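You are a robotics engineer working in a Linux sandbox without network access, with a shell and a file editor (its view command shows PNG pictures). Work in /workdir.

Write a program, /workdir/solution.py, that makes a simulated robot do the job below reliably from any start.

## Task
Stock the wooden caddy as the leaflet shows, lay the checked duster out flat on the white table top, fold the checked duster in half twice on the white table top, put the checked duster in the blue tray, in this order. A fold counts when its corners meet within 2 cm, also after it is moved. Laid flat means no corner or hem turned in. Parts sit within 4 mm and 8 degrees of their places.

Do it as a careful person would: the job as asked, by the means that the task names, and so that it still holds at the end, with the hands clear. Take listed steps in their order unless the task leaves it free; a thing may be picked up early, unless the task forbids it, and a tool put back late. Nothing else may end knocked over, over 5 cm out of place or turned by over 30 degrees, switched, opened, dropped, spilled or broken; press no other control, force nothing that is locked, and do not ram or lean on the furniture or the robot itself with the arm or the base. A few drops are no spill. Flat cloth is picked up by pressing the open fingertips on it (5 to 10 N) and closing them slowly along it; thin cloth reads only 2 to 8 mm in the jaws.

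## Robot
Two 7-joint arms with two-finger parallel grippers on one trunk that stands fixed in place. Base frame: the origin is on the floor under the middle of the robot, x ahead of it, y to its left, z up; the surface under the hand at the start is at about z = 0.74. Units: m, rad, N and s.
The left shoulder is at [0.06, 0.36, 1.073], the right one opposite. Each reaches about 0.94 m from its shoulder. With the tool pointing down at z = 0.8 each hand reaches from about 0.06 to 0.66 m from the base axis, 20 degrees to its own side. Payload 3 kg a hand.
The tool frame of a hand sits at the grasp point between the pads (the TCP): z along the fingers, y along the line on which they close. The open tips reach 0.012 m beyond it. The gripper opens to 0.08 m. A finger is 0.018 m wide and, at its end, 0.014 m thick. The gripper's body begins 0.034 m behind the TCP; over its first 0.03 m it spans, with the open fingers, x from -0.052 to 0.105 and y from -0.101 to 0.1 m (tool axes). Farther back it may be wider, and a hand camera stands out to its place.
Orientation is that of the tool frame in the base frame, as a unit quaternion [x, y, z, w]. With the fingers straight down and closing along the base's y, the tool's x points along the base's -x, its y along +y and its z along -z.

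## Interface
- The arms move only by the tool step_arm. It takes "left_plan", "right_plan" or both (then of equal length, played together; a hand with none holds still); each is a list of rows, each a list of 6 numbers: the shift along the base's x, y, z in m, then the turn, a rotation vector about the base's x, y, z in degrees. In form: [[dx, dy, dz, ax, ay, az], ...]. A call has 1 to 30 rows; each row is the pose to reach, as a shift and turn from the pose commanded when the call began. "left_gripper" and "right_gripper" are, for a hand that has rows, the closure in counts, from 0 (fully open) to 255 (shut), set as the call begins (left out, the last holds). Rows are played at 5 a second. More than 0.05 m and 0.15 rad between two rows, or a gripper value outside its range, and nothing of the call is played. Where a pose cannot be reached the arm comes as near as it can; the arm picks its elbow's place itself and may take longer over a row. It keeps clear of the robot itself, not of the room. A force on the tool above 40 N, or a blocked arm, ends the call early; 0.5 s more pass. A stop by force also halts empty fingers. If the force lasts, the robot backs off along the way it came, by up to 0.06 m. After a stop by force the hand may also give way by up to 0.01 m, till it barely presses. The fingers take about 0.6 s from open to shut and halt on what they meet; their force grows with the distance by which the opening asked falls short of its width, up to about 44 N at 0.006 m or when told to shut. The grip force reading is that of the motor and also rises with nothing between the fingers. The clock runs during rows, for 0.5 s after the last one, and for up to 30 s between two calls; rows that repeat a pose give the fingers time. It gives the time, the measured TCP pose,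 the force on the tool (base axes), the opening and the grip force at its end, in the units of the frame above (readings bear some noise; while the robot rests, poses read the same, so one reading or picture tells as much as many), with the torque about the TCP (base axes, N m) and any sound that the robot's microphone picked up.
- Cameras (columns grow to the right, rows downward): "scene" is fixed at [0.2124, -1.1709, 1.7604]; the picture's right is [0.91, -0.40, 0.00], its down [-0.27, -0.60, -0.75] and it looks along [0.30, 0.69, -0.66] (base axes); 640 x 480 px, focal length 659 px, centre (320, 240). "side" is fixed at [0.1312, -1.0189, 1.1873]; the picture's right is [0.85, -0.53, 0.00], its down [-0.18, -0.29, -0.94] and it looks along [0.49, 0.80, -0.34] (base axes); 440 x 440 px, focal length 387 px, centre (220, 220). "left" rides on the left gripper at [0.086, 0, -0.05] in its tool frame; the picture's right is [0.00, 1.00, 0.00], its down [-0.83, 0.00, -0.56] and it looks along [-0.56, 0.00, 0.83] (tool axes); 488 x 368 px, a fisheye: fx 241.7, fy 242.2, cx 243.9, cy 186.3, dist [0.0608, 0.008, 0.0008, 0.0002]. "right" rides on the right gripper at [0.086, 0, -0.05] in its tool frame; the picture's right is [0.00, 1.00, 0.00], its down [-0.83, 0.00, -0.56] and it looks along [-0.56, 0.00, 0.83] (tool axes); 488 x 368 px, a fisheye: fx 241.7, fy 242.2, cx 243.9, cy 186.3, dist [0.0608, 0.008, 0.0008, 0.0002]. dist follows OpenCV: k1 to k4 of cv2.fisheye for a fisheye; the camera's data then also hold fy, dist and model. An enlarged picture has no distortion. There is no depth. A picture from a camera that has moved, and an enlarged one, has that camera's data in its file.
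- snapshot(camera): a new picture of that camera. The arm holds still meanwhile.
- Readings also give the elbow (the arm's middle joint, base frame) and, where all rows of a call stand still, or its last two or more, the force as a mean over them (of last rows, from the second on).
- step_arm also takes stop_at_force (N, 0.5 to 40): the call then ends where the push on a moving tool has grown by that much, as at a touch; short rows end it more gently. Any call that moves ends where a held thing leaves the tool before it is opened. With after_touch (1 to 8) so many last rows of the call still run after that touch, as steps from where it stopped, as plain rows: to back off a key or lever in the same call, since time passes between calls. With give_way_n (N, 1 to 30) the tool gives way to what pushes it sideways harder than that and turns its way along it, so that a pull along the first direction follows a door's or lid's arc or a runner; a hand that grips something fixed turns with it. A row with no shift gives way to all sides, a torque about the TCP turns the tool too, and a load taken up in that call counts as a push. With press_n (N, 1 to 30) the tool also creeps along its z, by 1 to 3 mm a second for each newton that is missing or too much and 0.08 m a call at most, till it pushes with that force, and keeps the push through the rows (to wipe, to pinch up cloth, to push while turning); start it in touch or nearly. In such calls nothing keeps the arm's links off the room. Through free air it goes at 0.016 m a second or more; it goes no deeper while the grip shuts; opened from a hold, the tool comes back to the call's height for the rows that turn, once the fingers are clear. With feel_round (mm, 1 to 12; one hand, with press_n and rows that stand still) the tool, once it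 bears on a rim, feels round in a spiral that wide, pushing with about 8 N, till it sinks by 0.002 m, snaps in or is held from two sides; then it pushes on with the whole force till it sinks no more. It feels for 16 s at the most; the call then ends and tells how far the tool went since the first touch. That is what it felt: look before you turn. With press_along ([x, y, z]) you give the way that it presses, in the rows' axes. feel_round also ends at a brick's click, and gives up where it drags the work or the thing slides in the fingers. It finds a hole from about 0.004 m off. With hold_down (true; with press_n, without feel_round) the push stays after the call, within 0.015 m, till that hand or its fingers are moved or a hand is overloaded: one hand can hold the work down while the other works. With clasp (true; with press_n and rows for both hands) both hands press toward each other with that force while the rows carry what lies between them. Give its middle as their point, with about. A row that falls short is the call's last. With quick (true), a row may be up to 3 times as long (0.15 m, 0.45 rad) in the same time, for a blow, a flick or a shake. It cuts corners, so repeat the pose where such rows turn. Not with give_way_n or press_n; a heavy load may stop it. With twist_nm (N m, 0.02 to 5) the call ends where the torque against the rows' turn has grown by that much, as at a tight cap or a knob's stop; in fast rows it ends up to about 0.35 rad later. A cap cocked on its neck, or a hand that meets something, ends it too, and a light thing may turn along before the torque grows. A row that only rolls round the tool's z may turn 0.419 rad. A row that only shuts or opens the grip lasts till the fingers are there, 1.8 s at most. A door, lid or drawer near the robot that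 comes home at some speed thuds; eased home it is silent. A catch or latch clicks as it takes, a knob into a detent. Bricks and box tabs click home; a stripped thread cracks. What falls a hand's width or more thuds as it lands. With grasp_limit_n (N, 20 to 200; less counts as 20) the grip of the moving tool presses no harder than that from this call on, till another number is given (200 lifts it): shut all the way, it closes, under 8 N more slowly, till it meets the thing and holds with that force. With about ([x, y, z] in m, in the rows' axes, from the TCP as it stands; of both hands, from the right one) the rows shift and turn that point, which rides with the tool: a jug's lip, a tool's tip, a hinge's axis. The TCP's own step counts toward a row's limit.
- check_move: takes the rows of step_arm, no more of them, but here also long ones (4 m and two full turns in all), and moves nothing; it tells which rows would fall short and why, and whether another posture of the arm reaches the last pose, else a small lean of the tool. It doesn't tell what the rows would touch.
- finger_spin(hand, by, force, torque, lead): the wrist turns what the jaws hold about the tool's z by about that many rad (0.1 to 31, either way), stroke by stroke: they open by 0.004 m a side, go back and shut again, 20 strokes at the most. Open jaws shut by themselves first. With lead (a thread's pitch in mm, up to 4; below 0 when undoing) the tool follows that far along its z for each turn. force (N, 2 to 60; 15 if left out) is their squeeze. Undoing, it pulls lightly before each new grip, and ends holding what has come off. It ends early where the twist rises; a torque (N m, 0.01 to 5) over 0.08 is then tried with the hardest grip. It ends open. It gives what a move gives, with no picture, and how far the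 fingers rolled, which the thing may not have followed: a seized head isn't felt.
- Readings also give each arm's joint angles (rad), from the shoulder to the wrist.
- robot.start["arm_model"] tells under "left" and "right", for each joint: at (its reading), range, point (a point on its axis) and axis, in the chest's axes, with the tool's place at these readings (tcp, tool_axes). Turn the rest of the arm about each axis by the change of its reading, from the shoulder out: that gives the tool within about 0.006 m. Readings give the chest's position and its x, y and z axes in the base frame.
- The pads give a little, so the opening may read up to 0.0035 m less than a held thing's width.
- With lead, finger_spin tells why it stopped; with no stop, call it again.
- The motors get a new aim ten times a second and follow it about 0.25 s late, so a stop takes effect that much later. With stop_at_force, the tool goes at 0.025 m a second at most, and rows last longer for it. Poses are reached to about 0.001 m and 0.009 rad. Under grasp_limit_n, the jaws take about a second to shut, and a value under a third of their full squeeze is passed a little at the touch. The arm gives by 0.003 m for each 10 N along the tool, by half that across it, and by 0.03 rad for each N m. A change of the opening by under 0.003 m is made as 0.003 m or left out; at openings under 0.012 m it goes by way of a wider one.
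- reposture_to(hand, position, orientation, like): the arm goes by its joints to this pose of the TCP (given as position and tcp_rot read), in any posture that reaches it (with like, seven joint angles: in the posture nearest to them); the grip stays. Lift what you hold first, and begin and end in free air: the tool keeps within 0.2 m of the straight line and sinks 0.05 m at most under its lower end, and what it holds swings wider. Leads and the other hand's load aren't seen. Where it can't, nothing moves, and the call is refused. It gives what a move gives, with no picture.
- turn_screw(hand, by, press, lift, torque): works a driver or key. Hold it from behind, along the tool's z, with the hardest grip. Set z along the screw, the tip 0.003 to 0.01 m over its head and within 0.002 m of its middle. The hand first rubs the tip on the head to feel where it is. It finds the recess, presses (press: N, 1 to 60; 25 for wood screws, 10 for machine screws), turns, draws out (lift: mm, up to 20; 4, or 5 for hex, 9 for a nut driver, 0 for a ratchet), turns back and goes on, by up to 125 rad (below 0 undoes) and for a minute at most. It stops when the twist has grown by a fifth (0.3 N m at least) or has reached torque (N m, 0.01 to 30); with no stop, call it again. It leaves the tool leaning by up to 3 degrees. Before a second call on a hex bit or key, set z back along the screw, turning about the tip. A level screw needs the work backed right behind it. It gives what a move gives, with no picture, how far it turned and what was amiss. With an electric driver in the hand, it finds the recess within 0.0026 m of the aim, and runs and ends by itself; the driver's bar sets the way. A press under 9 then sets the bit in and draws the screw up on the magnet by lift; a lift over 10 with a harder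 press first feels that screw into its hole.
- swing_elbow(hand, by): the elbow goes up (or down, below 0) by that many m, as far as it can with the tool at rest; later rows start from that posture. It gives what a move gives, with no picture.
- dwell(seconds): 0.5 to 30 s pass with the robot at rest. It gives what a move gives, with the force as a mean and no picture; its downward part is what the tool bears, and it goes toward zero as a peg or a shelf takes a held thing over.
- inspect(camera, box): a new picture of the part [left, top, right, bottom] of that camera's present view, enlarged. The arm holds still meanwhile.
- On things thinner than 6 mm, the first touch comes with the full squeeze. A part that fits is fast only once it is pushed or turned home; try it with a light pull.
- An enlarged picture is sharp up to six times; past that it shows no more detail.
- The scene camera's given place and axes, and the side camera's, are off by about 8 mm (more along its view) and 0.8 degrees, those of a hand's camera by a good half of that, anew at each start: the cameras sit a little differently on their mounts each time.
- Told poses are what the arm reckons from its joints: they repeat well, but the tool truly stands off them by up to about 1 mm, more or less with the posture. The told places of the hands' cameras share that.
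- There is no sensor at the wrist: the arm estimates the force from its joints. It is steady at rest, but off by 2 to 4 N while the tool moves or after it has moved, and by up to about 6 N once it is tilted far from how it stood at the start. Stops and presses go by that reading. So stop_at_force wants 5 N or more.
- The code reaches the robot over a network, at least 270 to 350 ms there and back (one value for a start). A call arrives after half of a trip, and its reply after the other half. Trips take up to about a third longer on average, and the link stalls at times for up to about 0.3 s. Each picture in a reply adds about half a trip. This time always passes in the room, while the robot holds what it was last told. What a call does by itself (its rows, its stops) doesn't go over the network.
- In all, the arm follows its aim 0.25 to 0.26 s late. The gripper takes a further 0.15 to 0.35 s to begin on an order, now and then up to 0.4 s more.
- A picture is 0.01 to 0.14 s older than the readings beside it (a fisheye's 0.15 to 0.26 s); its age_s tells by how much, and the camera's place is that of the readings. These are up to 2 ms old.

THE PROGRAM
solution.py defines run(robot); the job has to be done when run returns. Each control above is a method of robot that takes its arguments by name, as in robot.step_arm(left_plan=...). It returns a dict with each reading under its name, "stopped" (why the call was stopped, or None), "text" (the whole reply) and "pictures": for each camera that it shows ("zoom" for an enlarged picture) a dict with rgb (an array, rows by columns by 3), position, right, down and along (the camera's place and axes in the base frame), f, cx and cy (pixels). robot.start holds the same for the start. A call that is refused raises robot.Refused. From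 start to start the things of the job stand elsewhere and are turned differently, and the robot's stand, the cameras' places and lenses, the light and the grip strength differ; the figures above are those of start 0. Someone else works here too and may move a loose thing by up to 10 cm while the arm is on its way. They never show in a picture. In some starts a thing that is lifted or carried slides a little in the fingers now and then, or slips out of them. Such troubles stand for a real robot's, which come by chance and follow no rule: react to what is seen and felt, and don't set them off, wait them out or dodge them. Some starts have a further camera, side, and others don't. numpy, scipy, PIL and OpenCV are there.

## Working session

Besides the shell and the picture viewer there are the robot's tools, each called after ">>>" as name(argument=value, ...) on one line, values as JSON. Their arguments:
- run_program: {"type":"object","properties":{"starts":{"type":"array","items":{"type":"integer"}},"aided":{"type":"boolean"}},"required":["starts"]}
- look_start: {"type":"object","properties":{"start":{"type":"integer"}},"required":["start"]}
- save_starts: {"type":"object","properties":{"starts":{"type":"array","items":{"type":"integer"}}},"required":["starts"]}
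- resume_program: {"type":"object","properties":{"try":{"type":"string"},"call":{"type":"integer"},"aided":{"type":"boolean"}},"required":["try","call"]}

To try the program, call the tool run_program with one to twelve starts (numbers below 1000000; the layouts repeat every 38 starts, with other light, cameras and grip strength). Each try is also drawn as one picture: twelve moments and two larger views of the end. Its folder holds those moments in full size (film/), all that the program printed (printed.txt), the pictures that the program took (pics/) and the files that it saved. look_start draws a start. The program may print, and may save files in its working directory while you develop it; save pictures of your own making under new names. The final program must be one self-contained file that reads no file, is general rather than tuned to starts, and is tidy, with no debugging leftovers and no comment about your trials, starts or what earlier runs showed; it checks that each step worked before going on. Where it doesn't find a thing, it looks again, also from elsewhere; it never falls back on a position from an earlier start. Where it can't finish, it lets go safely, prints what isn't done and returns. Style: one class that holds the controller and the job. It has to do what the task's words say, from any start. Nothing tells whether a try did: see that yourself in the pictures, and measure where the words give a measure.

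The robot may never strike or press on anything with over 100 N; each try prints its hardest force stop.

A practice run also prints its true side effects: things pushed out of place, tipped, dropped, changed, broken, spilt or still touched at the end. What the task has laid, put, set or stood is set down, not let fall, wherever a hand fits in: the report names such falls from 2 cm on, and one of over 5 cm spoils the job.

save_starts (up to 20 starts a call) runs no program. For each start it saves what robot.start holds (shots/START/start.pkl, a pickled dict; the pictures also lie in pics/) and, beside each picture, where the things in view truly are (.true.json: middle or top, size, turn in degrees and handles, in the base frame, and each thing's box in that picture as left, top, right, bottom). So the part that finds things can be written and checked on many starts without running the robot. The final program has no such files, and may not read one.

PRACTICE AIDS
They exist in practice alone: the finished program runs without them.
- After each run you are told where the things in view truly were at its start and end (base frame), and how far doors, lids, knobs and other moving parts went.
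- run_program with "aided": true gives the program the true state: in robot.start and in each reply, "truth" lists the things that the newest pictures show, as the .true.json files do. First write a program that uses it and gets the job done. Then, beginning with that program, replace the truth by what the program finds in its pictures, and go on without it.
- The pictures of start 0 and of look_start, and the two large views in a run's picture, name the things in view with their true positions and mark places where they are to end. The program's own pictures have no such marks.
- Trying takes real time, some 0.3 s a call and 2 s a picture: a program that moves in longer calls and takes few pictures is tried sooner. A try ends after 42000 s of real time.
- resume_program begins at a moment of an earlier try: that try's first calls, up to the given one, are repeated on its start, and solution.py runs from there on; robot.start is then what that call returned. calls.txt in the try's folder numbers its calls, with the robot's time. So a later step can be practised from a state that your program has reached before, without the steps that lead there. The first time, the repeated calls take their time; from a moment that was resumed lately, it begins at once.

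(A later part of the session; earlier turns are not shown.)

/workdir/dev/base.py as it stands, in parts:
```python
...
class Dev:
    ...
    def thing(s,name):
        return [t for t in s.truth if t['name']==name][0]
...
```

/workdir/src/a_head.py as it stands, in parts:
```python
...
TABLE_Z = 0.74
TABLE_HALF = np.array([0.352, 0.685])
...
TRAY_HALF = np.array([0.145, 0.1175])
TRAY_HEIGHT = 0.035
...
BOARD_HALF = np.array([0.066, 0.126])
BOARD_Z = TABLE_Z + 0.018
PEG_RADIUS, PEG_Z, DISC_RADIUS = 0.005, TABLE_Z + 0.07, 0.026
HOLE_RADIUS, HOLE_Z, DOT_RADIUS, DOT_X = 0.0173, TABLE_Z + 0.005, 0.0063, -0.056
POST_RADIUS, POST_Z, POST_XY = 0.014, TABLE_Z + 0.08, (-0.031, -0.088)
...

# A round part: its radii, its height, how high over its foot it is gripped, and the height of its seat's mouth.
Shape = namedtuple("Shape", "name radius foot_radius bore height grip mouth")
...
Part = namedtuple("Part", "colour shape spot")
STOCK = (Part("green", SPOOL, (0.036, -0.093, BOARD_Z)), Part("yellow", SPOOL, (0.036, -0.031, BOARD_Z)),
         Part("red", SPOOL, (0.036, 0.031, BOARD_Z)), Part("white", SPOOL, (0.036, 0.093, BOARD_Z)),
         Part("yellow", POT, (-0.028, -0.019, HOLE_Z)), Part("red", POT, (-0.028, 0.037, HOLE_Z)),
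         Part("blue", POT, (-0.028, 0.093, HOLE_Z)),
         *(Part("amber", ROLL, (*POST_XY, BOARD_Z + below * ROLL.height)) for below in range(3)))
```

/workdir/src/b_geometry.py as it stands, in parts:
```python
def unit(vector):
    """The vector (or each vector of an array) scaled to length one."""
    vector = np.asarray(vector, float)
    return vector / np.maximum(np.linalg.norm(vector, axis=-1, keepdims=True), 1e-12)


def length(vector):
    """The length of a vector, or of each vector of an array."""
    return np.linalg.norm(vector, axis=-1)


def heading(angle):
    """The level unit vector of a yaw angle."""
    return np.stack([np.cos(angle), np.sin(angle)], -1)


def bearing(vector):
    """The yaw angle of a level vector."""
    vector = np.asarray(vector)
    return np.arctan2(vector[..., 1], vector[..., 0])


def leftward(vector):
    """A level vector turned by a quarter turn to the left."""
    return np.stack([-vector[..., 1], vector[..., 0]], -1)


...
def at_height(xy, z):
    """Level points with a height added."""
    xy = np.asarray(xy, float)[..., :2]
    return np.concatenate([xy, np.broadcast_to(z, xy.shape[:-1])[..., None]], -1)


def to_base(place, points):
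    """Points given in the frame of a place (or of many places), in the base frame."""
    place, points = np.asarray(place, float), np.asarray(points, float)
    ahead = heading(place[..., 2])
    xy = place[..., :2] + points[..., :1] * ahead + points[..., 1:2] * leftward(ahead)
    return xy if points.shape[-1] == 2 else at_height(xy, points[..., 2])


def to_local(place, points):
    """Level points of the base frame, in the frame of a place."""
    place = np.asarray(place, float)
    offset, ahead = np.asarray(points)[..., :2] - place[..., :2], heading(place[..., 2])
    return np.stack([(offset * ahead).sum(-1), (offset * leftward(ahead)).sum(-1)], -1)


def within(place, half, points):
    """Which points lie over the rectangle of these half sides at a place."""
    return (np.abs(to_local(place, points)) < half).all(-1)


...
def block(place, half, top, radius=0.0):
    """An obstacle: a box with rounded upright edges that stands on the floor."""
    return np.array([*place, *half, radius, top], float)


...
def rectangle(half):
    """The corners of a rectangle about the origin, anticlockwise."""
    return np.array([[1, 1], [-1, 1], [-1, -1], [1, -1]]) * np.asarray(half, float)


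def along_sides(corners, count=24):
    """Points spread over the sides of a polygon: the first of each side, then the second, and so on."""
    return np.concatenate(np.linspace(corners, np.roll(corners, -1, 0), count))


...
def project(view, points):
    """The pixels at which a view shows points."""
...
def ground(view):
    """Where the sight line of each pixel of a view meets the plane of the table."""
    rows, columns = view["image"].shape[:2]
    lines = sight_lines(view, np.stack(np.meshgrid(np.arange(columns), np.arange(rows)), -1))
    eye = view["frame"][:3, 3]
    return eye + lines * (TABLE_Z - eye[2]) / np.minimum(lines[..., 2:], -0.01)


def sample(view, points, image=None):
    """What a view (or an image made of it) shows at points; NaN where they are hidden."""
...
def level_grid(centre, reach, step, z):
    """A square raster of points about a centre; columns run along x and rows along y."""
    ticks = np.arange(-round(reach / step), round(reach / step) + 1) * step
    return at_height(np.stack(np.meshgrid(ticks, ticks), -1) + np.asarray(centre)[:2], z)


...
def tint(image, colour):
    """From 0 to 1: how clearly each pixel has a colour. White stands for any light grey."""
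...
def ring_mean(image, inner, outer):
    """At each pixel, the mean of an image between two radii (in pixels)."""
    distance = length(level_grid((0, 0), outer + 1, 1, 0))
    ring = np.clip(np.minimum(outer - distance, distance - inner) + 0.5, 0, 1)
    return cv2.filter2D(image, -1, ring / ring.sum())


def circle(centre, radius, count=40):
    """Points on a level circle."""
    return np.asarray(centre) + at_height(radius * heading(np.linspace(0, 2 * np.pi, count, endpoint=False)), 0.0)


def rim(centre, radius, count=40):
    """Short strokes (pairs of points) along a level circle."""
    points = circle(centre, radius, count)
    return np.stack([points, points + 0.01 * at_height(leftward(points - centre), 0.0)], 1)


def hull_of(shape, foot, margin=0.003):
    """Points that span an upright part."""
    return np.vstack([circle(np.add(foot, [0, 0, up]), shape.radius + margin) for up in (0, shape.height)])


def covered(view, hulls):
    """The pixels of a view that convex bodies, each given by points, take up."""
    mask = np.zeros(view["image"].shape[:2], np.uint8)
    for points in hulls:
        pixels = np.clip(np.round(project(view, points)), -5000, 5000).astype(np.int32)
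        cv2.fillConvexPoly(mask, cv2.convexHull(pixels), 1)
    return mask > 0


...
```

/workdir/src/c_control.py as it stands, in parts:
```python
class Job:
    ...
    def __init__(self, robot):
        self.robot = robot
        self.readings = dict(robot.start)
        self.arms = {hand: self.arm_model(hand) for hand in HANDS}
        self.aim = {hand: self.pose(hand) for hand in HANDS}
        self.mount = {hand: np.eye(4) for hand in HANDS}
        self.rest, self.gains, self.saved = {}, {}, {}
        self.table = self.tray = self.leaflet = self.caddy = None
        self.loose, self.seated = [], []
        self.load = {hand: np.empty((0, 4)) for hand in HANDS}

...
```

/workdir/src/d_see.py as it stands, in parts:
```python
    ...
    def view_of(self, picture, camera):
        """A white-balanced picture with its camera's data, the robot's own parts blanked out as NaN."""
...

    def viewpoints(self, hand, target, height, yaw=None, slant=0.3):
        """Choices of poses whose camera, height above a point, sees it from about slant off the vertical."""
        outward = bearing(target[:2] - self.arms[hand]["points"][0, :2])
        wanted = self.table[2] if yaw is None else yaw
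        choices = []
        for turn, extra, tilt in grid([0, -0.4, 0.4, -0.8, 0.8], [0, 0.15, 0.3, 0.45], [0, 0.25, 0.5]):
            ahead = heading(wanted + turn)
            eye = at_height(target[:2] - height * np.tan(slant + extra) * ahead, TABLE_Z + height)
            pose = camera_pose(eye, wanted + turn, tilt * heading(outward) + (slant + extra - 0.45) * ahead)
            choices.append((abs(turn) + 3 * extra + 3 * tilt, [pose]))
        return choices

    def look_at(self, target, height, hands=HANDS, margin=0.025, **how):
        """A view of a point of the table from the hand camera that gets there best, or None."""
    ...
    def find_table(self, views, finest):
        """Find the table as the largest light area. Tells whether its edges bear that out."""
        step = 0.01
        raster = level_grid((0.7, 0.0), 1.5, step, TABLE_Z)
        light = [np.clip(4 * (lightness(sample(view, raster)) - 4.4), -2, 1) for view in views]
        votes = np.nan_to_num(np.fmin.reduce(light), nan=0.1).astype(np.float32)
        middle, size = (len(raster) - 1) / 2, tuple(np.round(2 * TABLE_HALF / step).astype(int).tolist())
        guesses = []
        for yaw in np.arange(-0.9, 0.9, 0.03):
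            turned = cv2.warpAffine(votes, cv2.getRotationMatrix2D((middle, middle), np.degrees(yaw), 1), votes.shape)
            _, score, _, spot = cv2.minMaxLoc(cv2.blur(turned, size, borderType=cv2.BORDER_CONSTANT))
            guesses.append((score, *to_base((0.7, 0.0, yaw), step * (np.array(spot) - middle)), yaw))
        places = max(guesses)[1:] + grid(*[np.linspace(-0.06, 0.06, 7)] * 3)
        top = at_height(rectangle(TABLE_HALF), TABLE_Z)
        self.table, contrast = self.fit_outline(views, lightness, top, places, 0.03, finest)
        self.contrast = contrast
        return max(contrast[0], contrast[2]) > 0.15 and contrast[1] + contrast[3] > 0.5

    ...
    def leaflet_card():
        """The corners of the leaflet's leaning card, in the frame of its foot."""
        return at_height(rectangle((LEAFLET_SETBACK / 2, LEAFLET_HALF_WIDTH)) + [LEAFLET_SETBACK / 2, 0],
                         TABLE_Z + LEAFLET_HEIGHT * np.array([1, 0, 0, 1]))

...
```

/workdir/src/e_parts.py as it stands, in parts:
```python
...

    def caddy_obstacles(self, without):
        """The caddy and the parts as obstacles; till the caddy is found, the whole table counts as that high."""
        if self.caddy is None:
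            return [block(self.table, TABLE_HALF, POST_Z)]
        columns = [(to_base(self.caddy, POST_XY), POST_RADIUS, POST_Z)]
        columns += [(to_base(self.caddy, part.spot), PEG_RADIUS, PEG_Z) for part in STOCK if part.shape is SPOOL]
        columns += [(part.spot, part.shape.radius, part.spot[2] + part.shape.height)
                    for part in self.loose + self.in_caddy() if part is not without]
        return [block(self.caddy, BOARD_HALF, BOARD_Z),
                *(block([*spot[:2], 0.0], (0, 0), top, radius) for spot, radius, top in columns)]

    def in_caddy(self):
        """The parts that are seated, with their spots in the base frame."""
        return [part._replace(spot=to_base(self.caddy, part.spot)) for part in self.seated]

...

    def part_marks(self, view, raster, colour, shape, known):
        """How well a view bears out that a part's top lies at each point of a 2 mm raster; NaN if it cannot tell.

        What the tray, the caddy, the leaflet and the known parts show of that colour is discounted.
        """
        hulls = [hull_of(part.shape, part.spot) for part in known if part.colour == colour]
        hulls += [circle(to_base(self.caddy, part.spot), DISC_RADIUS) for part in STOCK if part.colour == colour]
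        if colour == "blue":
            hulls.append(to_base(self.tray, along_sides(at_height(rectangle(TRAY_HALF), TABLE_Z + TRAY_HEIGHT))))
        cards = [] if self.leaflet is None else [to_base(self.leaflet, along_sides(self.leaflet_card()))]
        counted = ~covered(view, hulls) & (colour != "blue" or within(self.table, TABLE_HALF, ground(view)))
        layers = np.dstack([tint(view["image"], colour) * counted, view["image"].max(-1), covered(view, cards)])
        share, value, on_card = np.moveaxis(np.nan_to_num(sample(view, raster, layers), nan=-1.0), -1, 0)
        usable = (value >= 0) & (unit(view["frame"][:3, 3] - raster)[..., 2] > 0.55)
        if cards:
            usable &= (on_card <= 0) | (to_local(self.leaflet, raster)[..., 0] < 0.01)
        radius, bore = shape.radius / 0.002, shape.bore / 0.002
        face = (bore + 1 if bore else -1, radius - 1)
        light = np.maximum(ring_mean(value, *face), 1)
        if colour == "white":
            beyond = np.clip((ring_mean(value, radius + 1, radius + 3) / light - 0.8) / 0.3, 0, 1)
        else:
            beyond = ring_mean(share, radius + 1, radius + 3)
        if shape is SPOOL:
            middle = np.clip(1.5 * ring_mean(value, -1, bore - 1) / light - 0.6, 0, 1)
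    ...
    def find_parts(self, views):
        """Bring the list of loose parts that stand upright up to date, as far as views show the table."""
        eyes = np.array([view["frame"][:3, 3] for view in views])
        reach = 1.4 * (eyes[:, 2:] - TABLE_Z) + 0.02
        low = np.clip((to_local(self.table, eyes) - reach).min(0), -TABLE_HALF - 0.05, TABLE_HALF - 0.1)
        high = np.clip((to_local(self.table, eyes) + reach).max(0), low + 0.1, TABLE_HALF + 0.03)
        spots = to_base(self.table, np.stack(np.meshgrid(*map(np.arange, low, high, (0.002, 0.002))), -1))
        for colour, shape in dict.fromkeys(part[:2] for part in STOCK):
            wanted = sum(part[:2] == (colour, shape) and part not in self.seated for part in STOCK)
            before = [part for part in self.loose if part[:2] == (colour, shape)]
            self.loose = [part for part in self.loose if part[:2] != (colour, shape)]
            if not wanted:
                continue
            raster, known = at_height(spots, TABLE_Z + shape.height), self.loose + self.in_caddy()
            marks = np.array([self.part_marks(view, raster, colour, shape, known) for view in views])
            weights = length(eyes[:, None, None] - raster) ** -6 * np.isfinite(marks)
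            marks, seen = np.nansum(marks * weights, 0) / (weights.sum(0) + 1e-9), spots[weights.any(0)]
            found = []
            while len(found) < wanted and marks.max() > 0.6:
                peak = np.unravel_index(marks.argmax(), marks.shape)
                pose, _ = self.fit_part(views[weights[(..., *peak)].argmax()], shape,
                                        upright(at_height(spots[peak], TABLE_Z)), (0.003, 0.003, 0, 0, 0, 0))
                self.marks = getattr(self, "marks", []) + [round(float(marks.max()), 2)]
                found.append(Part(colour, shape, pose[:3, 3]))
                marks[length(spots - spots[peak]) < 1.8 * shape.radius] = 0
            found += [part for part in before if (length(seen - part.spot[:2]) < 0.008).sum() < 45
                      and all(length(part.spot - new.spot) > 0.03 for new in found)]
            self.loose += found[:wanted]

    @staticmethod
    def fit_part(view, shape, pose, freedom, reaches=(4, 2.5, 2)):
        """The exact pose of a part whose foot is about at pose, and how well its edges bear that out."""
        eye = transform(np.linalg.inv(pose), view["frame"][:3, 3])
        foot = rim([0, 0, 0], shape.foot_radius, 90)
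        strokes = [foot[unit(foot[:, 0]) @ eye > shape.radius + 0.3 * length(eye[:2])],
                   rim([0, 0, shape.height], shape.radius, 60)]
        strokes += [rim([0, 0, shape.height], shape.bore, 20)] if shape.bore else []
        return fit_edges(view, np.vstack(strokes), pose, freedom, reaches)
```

View /workdir/view/a.png

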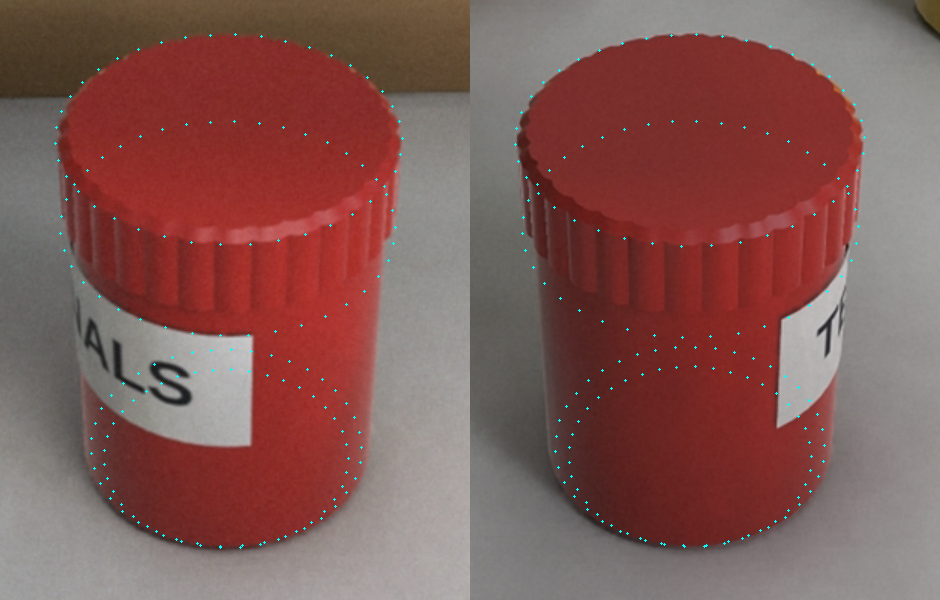

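```bash
cd /workdir && python3 - <<'E'
p='/workdir/src/a_head.py'; s=open(p).read()
old=s[s.index("# A round part"):s.index("STOCK = (")]
new='''# A round part: its radius, the radius of its bore, its height, its outer rims as (radius, height),
# how high over its foot it is gripped, and the height at which it enters its seat.
Shape = namedtuple("Shape", "name radius bore height rims grip mouth")
SPOOL = Shape("spool", 0.022, 0.0058, 0.044, ((0.022, 0.0), (0.022, 0.044)), 0.033, PEG_Z)
POT = Shape("pot", 0.018, 0.0, 0.048, ((0.016, 0.002), (0.018, 0.039), (0.018, 0.048)), 0.041, BOARD_Z)
ROLL = Shape("tape roll", 0.027, 0.017, 0.019, ((0.027, 0.0), (0.027, 0.019)), 0.02, POST_Z)

# A part: where its foot is and which way its axis points. The leaflet's steps give that in the caddy's frame.
Part = namedtuple("Part", "colour shape spot axis", defaults=[(0.0, 0.0, 1.0)])
'''
s=s.replace(old,new).replace("TABLE_Z + 0.005, 0.0063","TABLE_Z + 0.006, 0.0063")
open(p,'w').write(s)

p='/workdir/src/b_geometry.py'; s=open(p).read()
old=s[s.index("def hull_of"):s.index("def covered")]
new='''def pose_of(part):
    """The pose of a part (or of many), with z along its axis and y level."""
    axis = unit(part.axis)
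    across = at_height(leftward(heading(bearing(axis))), 0.0)
    pose = np.tile(np.eye(4), (*axis.shape[:-1], 1, 1))
    pose[..., :3, :] = np.stack([np.cross(across, axis), across, axis, part.spot], -1)
    return pose


def middle_of(part):
    """The middle of a part."""
    return part.spot + unit(part.axis) * part.shape.height / 2


def stands(part):
    """Whether a part stands upright on the table."""
    return part.axis[2] > 0.99 and part.spot[2] < TABLE_Z + 0.002


def hull_of(part, margin=0.003):
    """Points that span a part (or each of many)."""
    points = np.vstack([circle([0, 0, up + np.sign(up - 0.01) * margin], radius + margin, 24)
                        for radius, up in part.shape.rims])
    pose = pose_of(part)
    return points @ np.swapaxes(pose[..., :3, :3], -1, -2) + pose[..., None, :3, 3]


def block_of(part):
    """A part as an obstacle."""
    rise, level, (_, radius, _, height, *_) = abs(part.axis[2]), length(part.axis[:2]), part.shape
    return block([*middle_of(part)[:2], bearing(part.axis)], (level * height / 2, (1 - rise) * radius),
                 middle_of(part)[2] + rise * height / 2 + level * radius, rise * radius)


def hull_of_block(obstacle, margin=0.003):
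    """Points that span what stands of an obstacle above the table."""
    rounded = circle([0, 0, 0], obstacle[5] + margin, 12)[:, :2]
    outline = to_base(obstacle[:3], np.concatenate(along_sides(rectangle(obstacle[3:5]), 6)[:, None] + rounded))
    return np.vstack([at_height(outline, TABLE_Z), at_height(outline, obstacle[6] + margin)])


'''
s=s.replace(old,new)
open(p,'w').write(s)

p='/workdir/src/d_see.py'; s=open(p).read()
s=s.replace('''            _, score, _, spot = cv2.minMaxLoc(cv2.blur(turned, size, borderType=cv2.BORDER_CONSTANT))
''','''            _, score, _, spot = cv2.minMaxLoc(cv2.blur(turned, size), np.uint8(length(raster - raster.mean((0, 1))) < 0.7))
''')
s=s.replace('''    def viewpoints(self''','''    def enlarge(self, view, point, reach):
        """A new, enlarged view of what lies within reach of a point in a hand camera's last view."""
        half = reach * view["focal"][0] / length(point - view["frame"][:3, 3])
        box = np.clip(project(view, point) + [[-half], [half]], 0, view["image"].shape[1::-1])
        reply = self.order("inspect", camera=view["camera"], box=np.round(box).astype(int).ravel().tolist())
        return self.view_of(reply["pictures"]["zoom"], view["camera"])

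    def viewpoints(self''')
open(p,'w').write(s)

p='/workdir/src/e_parts.py'; s=open(p).read()
old=s[s.index("    def caddy_obstacles"):s.index("    def in_caddy")]
new='''    def caddy_obstacles(self, without=None):
        """The caddy and the parts as obstacles; till the caddy is found, the whole table counts as that high."""
        if self.caddy is None:
            return [block(self.table, TABLE_HALF, POST_Z)]
        return [block(self.caddy, BOARD_HALF, BOARD_Z),
                block([*to_base(self.caddy, POST_XY), 0.0], (0, 0), POST_Z, POST_RADIUS),
                *(block([*to_base(self.caddy, part.spot)[:2], 0.0], (0, 0), PEG_Z, PEG_RADIUS)
                  for part in STOCK if part.shape is SPOOL),
                *(block_of(part) for part in self.loose + self.in_caddy() if part is not without)]

'''
s=s.replace(old,new)
old=s[s.index("    def part_marks"):s.index("        radius, bore = shape.radius / 0.002")]
new='''    def accounted_for(self, view, colour):
        """The pixels of a view where things already known may show a colour."""
        hulls = [hull_of(part) for part in self.loose + self.in_caddy() if colour in (part.colour, "white")]
        for part in STOCK:
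            if part.colour == colour and part.shape is not ROLL:
                radius = DISC_RADIUS if part.shape is SPOOL else HOLE_RADIUS
                hulls.append(circle(to_base(self.caddy, [*part.spot[:2], BOARD_Z]), radius + 0.002))
            if part[:2] == (colour, POT):
                hulls.append(circle(to_base(self.caddy, [DOT_X, part.spot[1], BOARD_Z]), DOT_RADIUS + 0.002))
        if colour == "amber":
            hulls += [hull_of_block(wood) for wood in self.caddy_obstacles()[:6]]
        if colour == "blue":
            hulls.append(hull_of_block(block(self.tray, TRAY_HALF, TABLE_Z + TRAY_HEIGHT), 0.005))
        if colour in ("red", "white") and self.heap is not None:
            hulls.append(self.heap)
        beyond_table = colour in ("blue", "white") and ~within(self.table, TABLE_HALF - 0.006, ground(view))
        return covered(view, hulls) | beyond_table

    def on_leaflet(self, view):
        """The pixels of a view that the leaflet takes up."""
        return covered(view, [] if self.leaflet is None else [to_base(self.leaflet, along_sides(self.leaflet_card()))])

    def part_marks(self, view, raster, colour, shape):
        """How well a view bears out that a part's top lies at each point of a 2 mm raster; NaN if it cannot tell."""
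        share = tint(view["image"], colour) * (colour == "white" or ~self.accounted_for(view, colour))
        layers = np.dstack([share, view["image"].max(-1), self.on_leaflet(view)])
        share, value, on_card = np.moveaxis(np.nan_to_num(sample(view, raster, layers), nan=-1.0), -1, 0)
        usable = (value >= 0) & (unit(view["frame"][:3, 3] - raster)[..., 2] > 0.55)
        if self.leaflet is not None:
            usable &= (on_card <= 0) | (to_local(self.leaflet, raster)[..., 0] < 0.01)
'''
s=s.replace(old,new)
s=s.replace('''        """Bring the list of loose parts that stand upright up to date, as far as views show the table."""
''','''        """Bring the list of standing parts up to date, as far as views show the table. Gives those seen."""
''')
s=s.replace('''        for colour, shape in dict.fromkeys(part[:2] for part in STOCK):
            wanted = sum(part[:2] == (colour, shape) and part not in self.seated for part in STOCK)
            before = [part for part in self.loose if part[:2] == (colour, shape)]
            self.loose = [part for part in self.loose if part[:2] != (colour, shape)]
            if not wanted:
                continue
            raster, known = at_height(spots, TABLE_Z + shape.height), self.loose + self.in_caddy()
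            marks = np.array([self.part_marks(view, raster, colour, shape, known) for view in views])
''','''        fresh = []
        for colour, shape in dict.fromkeys(part[:2] for part in STOCK):
            before = [part for part in self.loose if part[:2] == (colour, shape) and stands(part)]
            self.loose = [part for part in self.loose if part[:2] != (colour, shape) or not stands(part)]
            wanted = self.missing(colour, shape)
            if wanted <= 0:
                continue
            raster = at_height(spots, TABLE_Z + shape.height)
            marks = np.array([self.part_marks(view, raster, colour, shape) for view in views])
''')
s=s.replace('''            found += [part for part in before if''','''            fresh += found
            found += [part for part in before if''').replace('''            self.loose += found[:wanted]
''','''            self.loose += found[:wanted]
        return fresh

    def missing(self, colour, shape):
        """How many parts of a sort are neither seated nor known to be anywhere else."""
        wanted, known = ([part[:2] for part in parts].count((colour, shape)) for parts in (STOCK, self.seated + self.loose))
        return wanted - known
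''')
s=s.replace('''        foot = rim([0, 0, 0], shape.foot_radius, 90)
        strokes = [foot[unit(foot[:, 0]) @ eye > shape.radius + 0.3 * length(eye[:2])],''','''        foot = rim([0, 0, shape.rims[0][1]], shape.rims[0][0], 90)
        strokes = [foot[unit(foot[:, 0, :2]) @ eye[:2] > shape.radius + 0.3 * length(eye[:2])],''')
s+='''    def stray_signs(self, view, colour, scale):
        """From 0 to 1 for each pixel: whether it shows a thing of a colour that is not accounted for.

        scale is the size in pixels of a spool's ridges, by which a white spool is told from the table.
        """
        image, known = view["image"], self.accounted_for(view, colour)
        signs = np.nan_to_num(tint(image, colour))
        if colour == "amber":
            known &= covered(view, map(hull_of, self.loose + self.in_caddy())) | (image[..., 2] > 0.38 * image[..., 0])
        if colour == "white":
            grey = np.log(view["whole"].mean(-1) + 20)
            detail = np.abs(cv2.GaussianBlur(grey, (0, 0), 0.2 * scale) - cv2.GaussianBlur(grey, (0, 0), 0.5 * scale))
            neutral = np.ptp(image, axis=-1) < 0.16 * image.max(-1) + 6
            among_neutral = ndimage.minimum_filter(neutral & ~known, round(2 * scale) | 1)
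            edges = np.uint8((detail > 0.02) & among_neutral)
            backdrop = covered(view, [to_base(place, along_sides(at_height(rectangle(half - 0.004), z)))
                                      for place, half, z in ((self.caddy, BOARD_HALF, BOARD_Z),
                                                             (self.tray, TRAY_HALF - 0.008, TABLE_Z))])
            disc = cv2.getStructuringElement(cv2.MORPH_ELLIPSE, (round(4 * scale) | 1,) * 2)
            signs = np.float32((cv2.morphologyEx(edges, cv2.MORPH_CLOSE, disc) > 0) | (backdrop & neutral))
        return signs * ~(known | ndimage.maximum_filter(self.on_leaflet(view), round(3 * scale)))

    def stray_spots(self, views, colour):
        """The likeliest spots of a thing of a colour that is not accounted for, the best first."""
        spots = level_grid(self.table, 0.78, 0.004, TABLE_Z + 0.028)
        signs = []
        for view in views:
            layers = np.dstack([self.stray_signs(view, colour, 3), view["image"][..., 0]])
            sign, seen = np.moveaxis(sample(view, spots, layers), -1, 0)
            signs.append(np.where(np.isfinite(seen) & (unit(view["frame"][:3, 3] - spots)[..., 2] > 0.6), sign, np.nan))
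        marks = ring_mean(np.nansum(signs, 0) / np.maximum(np.isfinite(signs).sum(0), 1), -1, 5)
        marks *= within(self.table, TABLE_HALF, spots)
        found = []
        while len(found) < 2 and marks.max() > 0.25:
            found.append(spots[np.unravel_index(marks.argmax(), marks.shape)])
            print("  stray spot", found[-1], marks.max())
            marks[length(spots - found[-1]) < 0.05] = 0
        return found

    def silhouette(self, view, colour, spot):
        """Per pixel of an enlarged view: 1 on the stray part about a spot, -1 off it, 0 where it cannot be told."""
        scale = 0.004 * view["focal"][0] / length(spot - view["frame"][:3, 3])
        signs = ndimage.binary_opening(self.stray_signs(view, colour, scale) > 0.5, iterations=round(0.6 * scale))
        blobs, count = ndimage.label(ndimage.maximum_filter(signs, round(5 * scale)))
        inside = np.zeros(signs.shape, np.uint8)
        if count:
            signs &= blobs == np.bincount(blobs[signs]).argmax()
            cv2.fillConvexPoly(inside, cv2.convexHull(cv2.findNonZero(np.uint8(signs))), 1)
        in_front = [hull_of_block(thing) for thing in self.caddy_obstacles()[1:]
                    if length(thing[:2] - view["frame"][:2, 3]) < length(spot[:2] - view["frame"][:2, 3])]
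        unsure = covered(view, in_front) | self.on_leaflet(view) | np.isnan(view["image"][..., 0])
        return np.where(inside, 1.0, np.where(unsure | self.accounted_for(view, colour), -0.05, -1.0))

    def fit_stray(self, views, step, spot):
        """The part, in any attitude, whose outline best fits what enlarged views show about a spot, or None."""
        layers = [cv2.resize(self.silhouette(view, step.colour, spot), None, fx=0.25, fy=0.25,
                             interpolation=cv2.INTER_AREA) for view in views]

        def parts(guesses):
            axis = unit(guesses[..., 3:])
            return Part(step.colour, step.shape, guesses[..., :3] - axis * step.shape.height / 2, axis)

        def likeness(guesses):
            total, hulls = np.zeros(len(guesses)), hull_of(parts(guesses), 0.0)
            for view, layer in zip(views, layers):
                for k, outline in enumerate(np.int32(4 * project(view, hulls) - 6)):
                    mask = cv2.fillConvexPoly(np.zeros(layer.shape, np.uint8), cv2.convexHull(outline), 1, shift=4)
                    total[k] += layer[mask > 0].sum()
            return total / max(sum(layer[layer > 0].sum() for layer in layers), 1)

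        chance = np.random.default_rng(0)
        axes = [(0, 0, 1), (0, 0, -1), *circle([0, 0, 0], 1, 12), *circle([0, 0, 1], 1, 6), *circle([0, 0, -1], 1, 6)]
        guesses = np.hstack([np.tile(spot, (len(axes), 1)), 0.03 * unit(axes)])
        for spread in np.geomspace(0.008, 0.0003, 30):
            trials = guesses[:, None] + spread * chance.normal(size=(len(guesses), 20, 6)) * (np.arange(20) > 0)[:, None]
            marks = likeness(np.concatenate(trials)).reshape(len(guesses), -1)
            order = np.argsort(-marks.max(1))[:max(len(guesses) - 1, 4)]
            guesses = trials[order, marks.argmax(1)[order]]
        part = parts(guesses[0])
        print("  stray", middle_of(part), part.axis, marks.max(1)[order])
        if marks.max() < 0.65 or hull_of(part, 0.0)[:, 2].min() < TABLE_Z - 0.008:
            return None
        return flipped(part) if step.shape.bore and part.axis[2] < 0 else part

    def examine(self, step, spot):
        """Look closely from several sides at a stray part about a spot. Gives it as it lies, or None."""
        outward, views = bearing(spot[:2]), []
        for turn, slant in ((0.0, 0.15), (-1.1, 0.7), (0.9, 0.7)):
            view = self.look_at(spot, 0.21, yaw=outward + turn, slant=slant)
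            if view is not None:
                views.append(self.enlarge(view, spot, 0.06))
        self.note_stray(views, step, spot)
        part = self.fit_stray(views, step, spot) if len(views) > 1 else None
        if part is None or hull_of(part, 0.0)[:, 2].min() > TABLE_Z + 0.0035 or 0.15 < abs(part.axis[2]) < 0.98:
            return part
        axis = unit(part.axis * ([0, 0, 1] if abs(part.axis[2]) > 0.5 else [1, 1, 0]))
        middle = at_height(middle_of(part), TABLE_Z + (part.shape.height / 2 if axis[2] else part.shape.radius))
        return part._replace(spot=middle - axis * part.shape.height / 2, axis=axis)

'''
open(p,'w').write(s)
p='/workdir/src/b_geometry.py'; s=open(p).read()
s=s.replace('''def stands(part)''','''def flipped(part):
    """A part turned end over end."""
    return part._replace(spot=2 * middle_of(part) - part.spot, axis=-unit(part.axis))


def stands(part)''')
open(p,'w').write(s)
p='/workdir/src/c_control.py'; s=open(p).read()
s=s.replace("self.table = self.tray = self.leaflet = self.caddy = None","self.table = self.tray = self.leaflet = self.caddy = self.heap = None")
open(p,'w').write(s)
E
```

```text
(no output)
```

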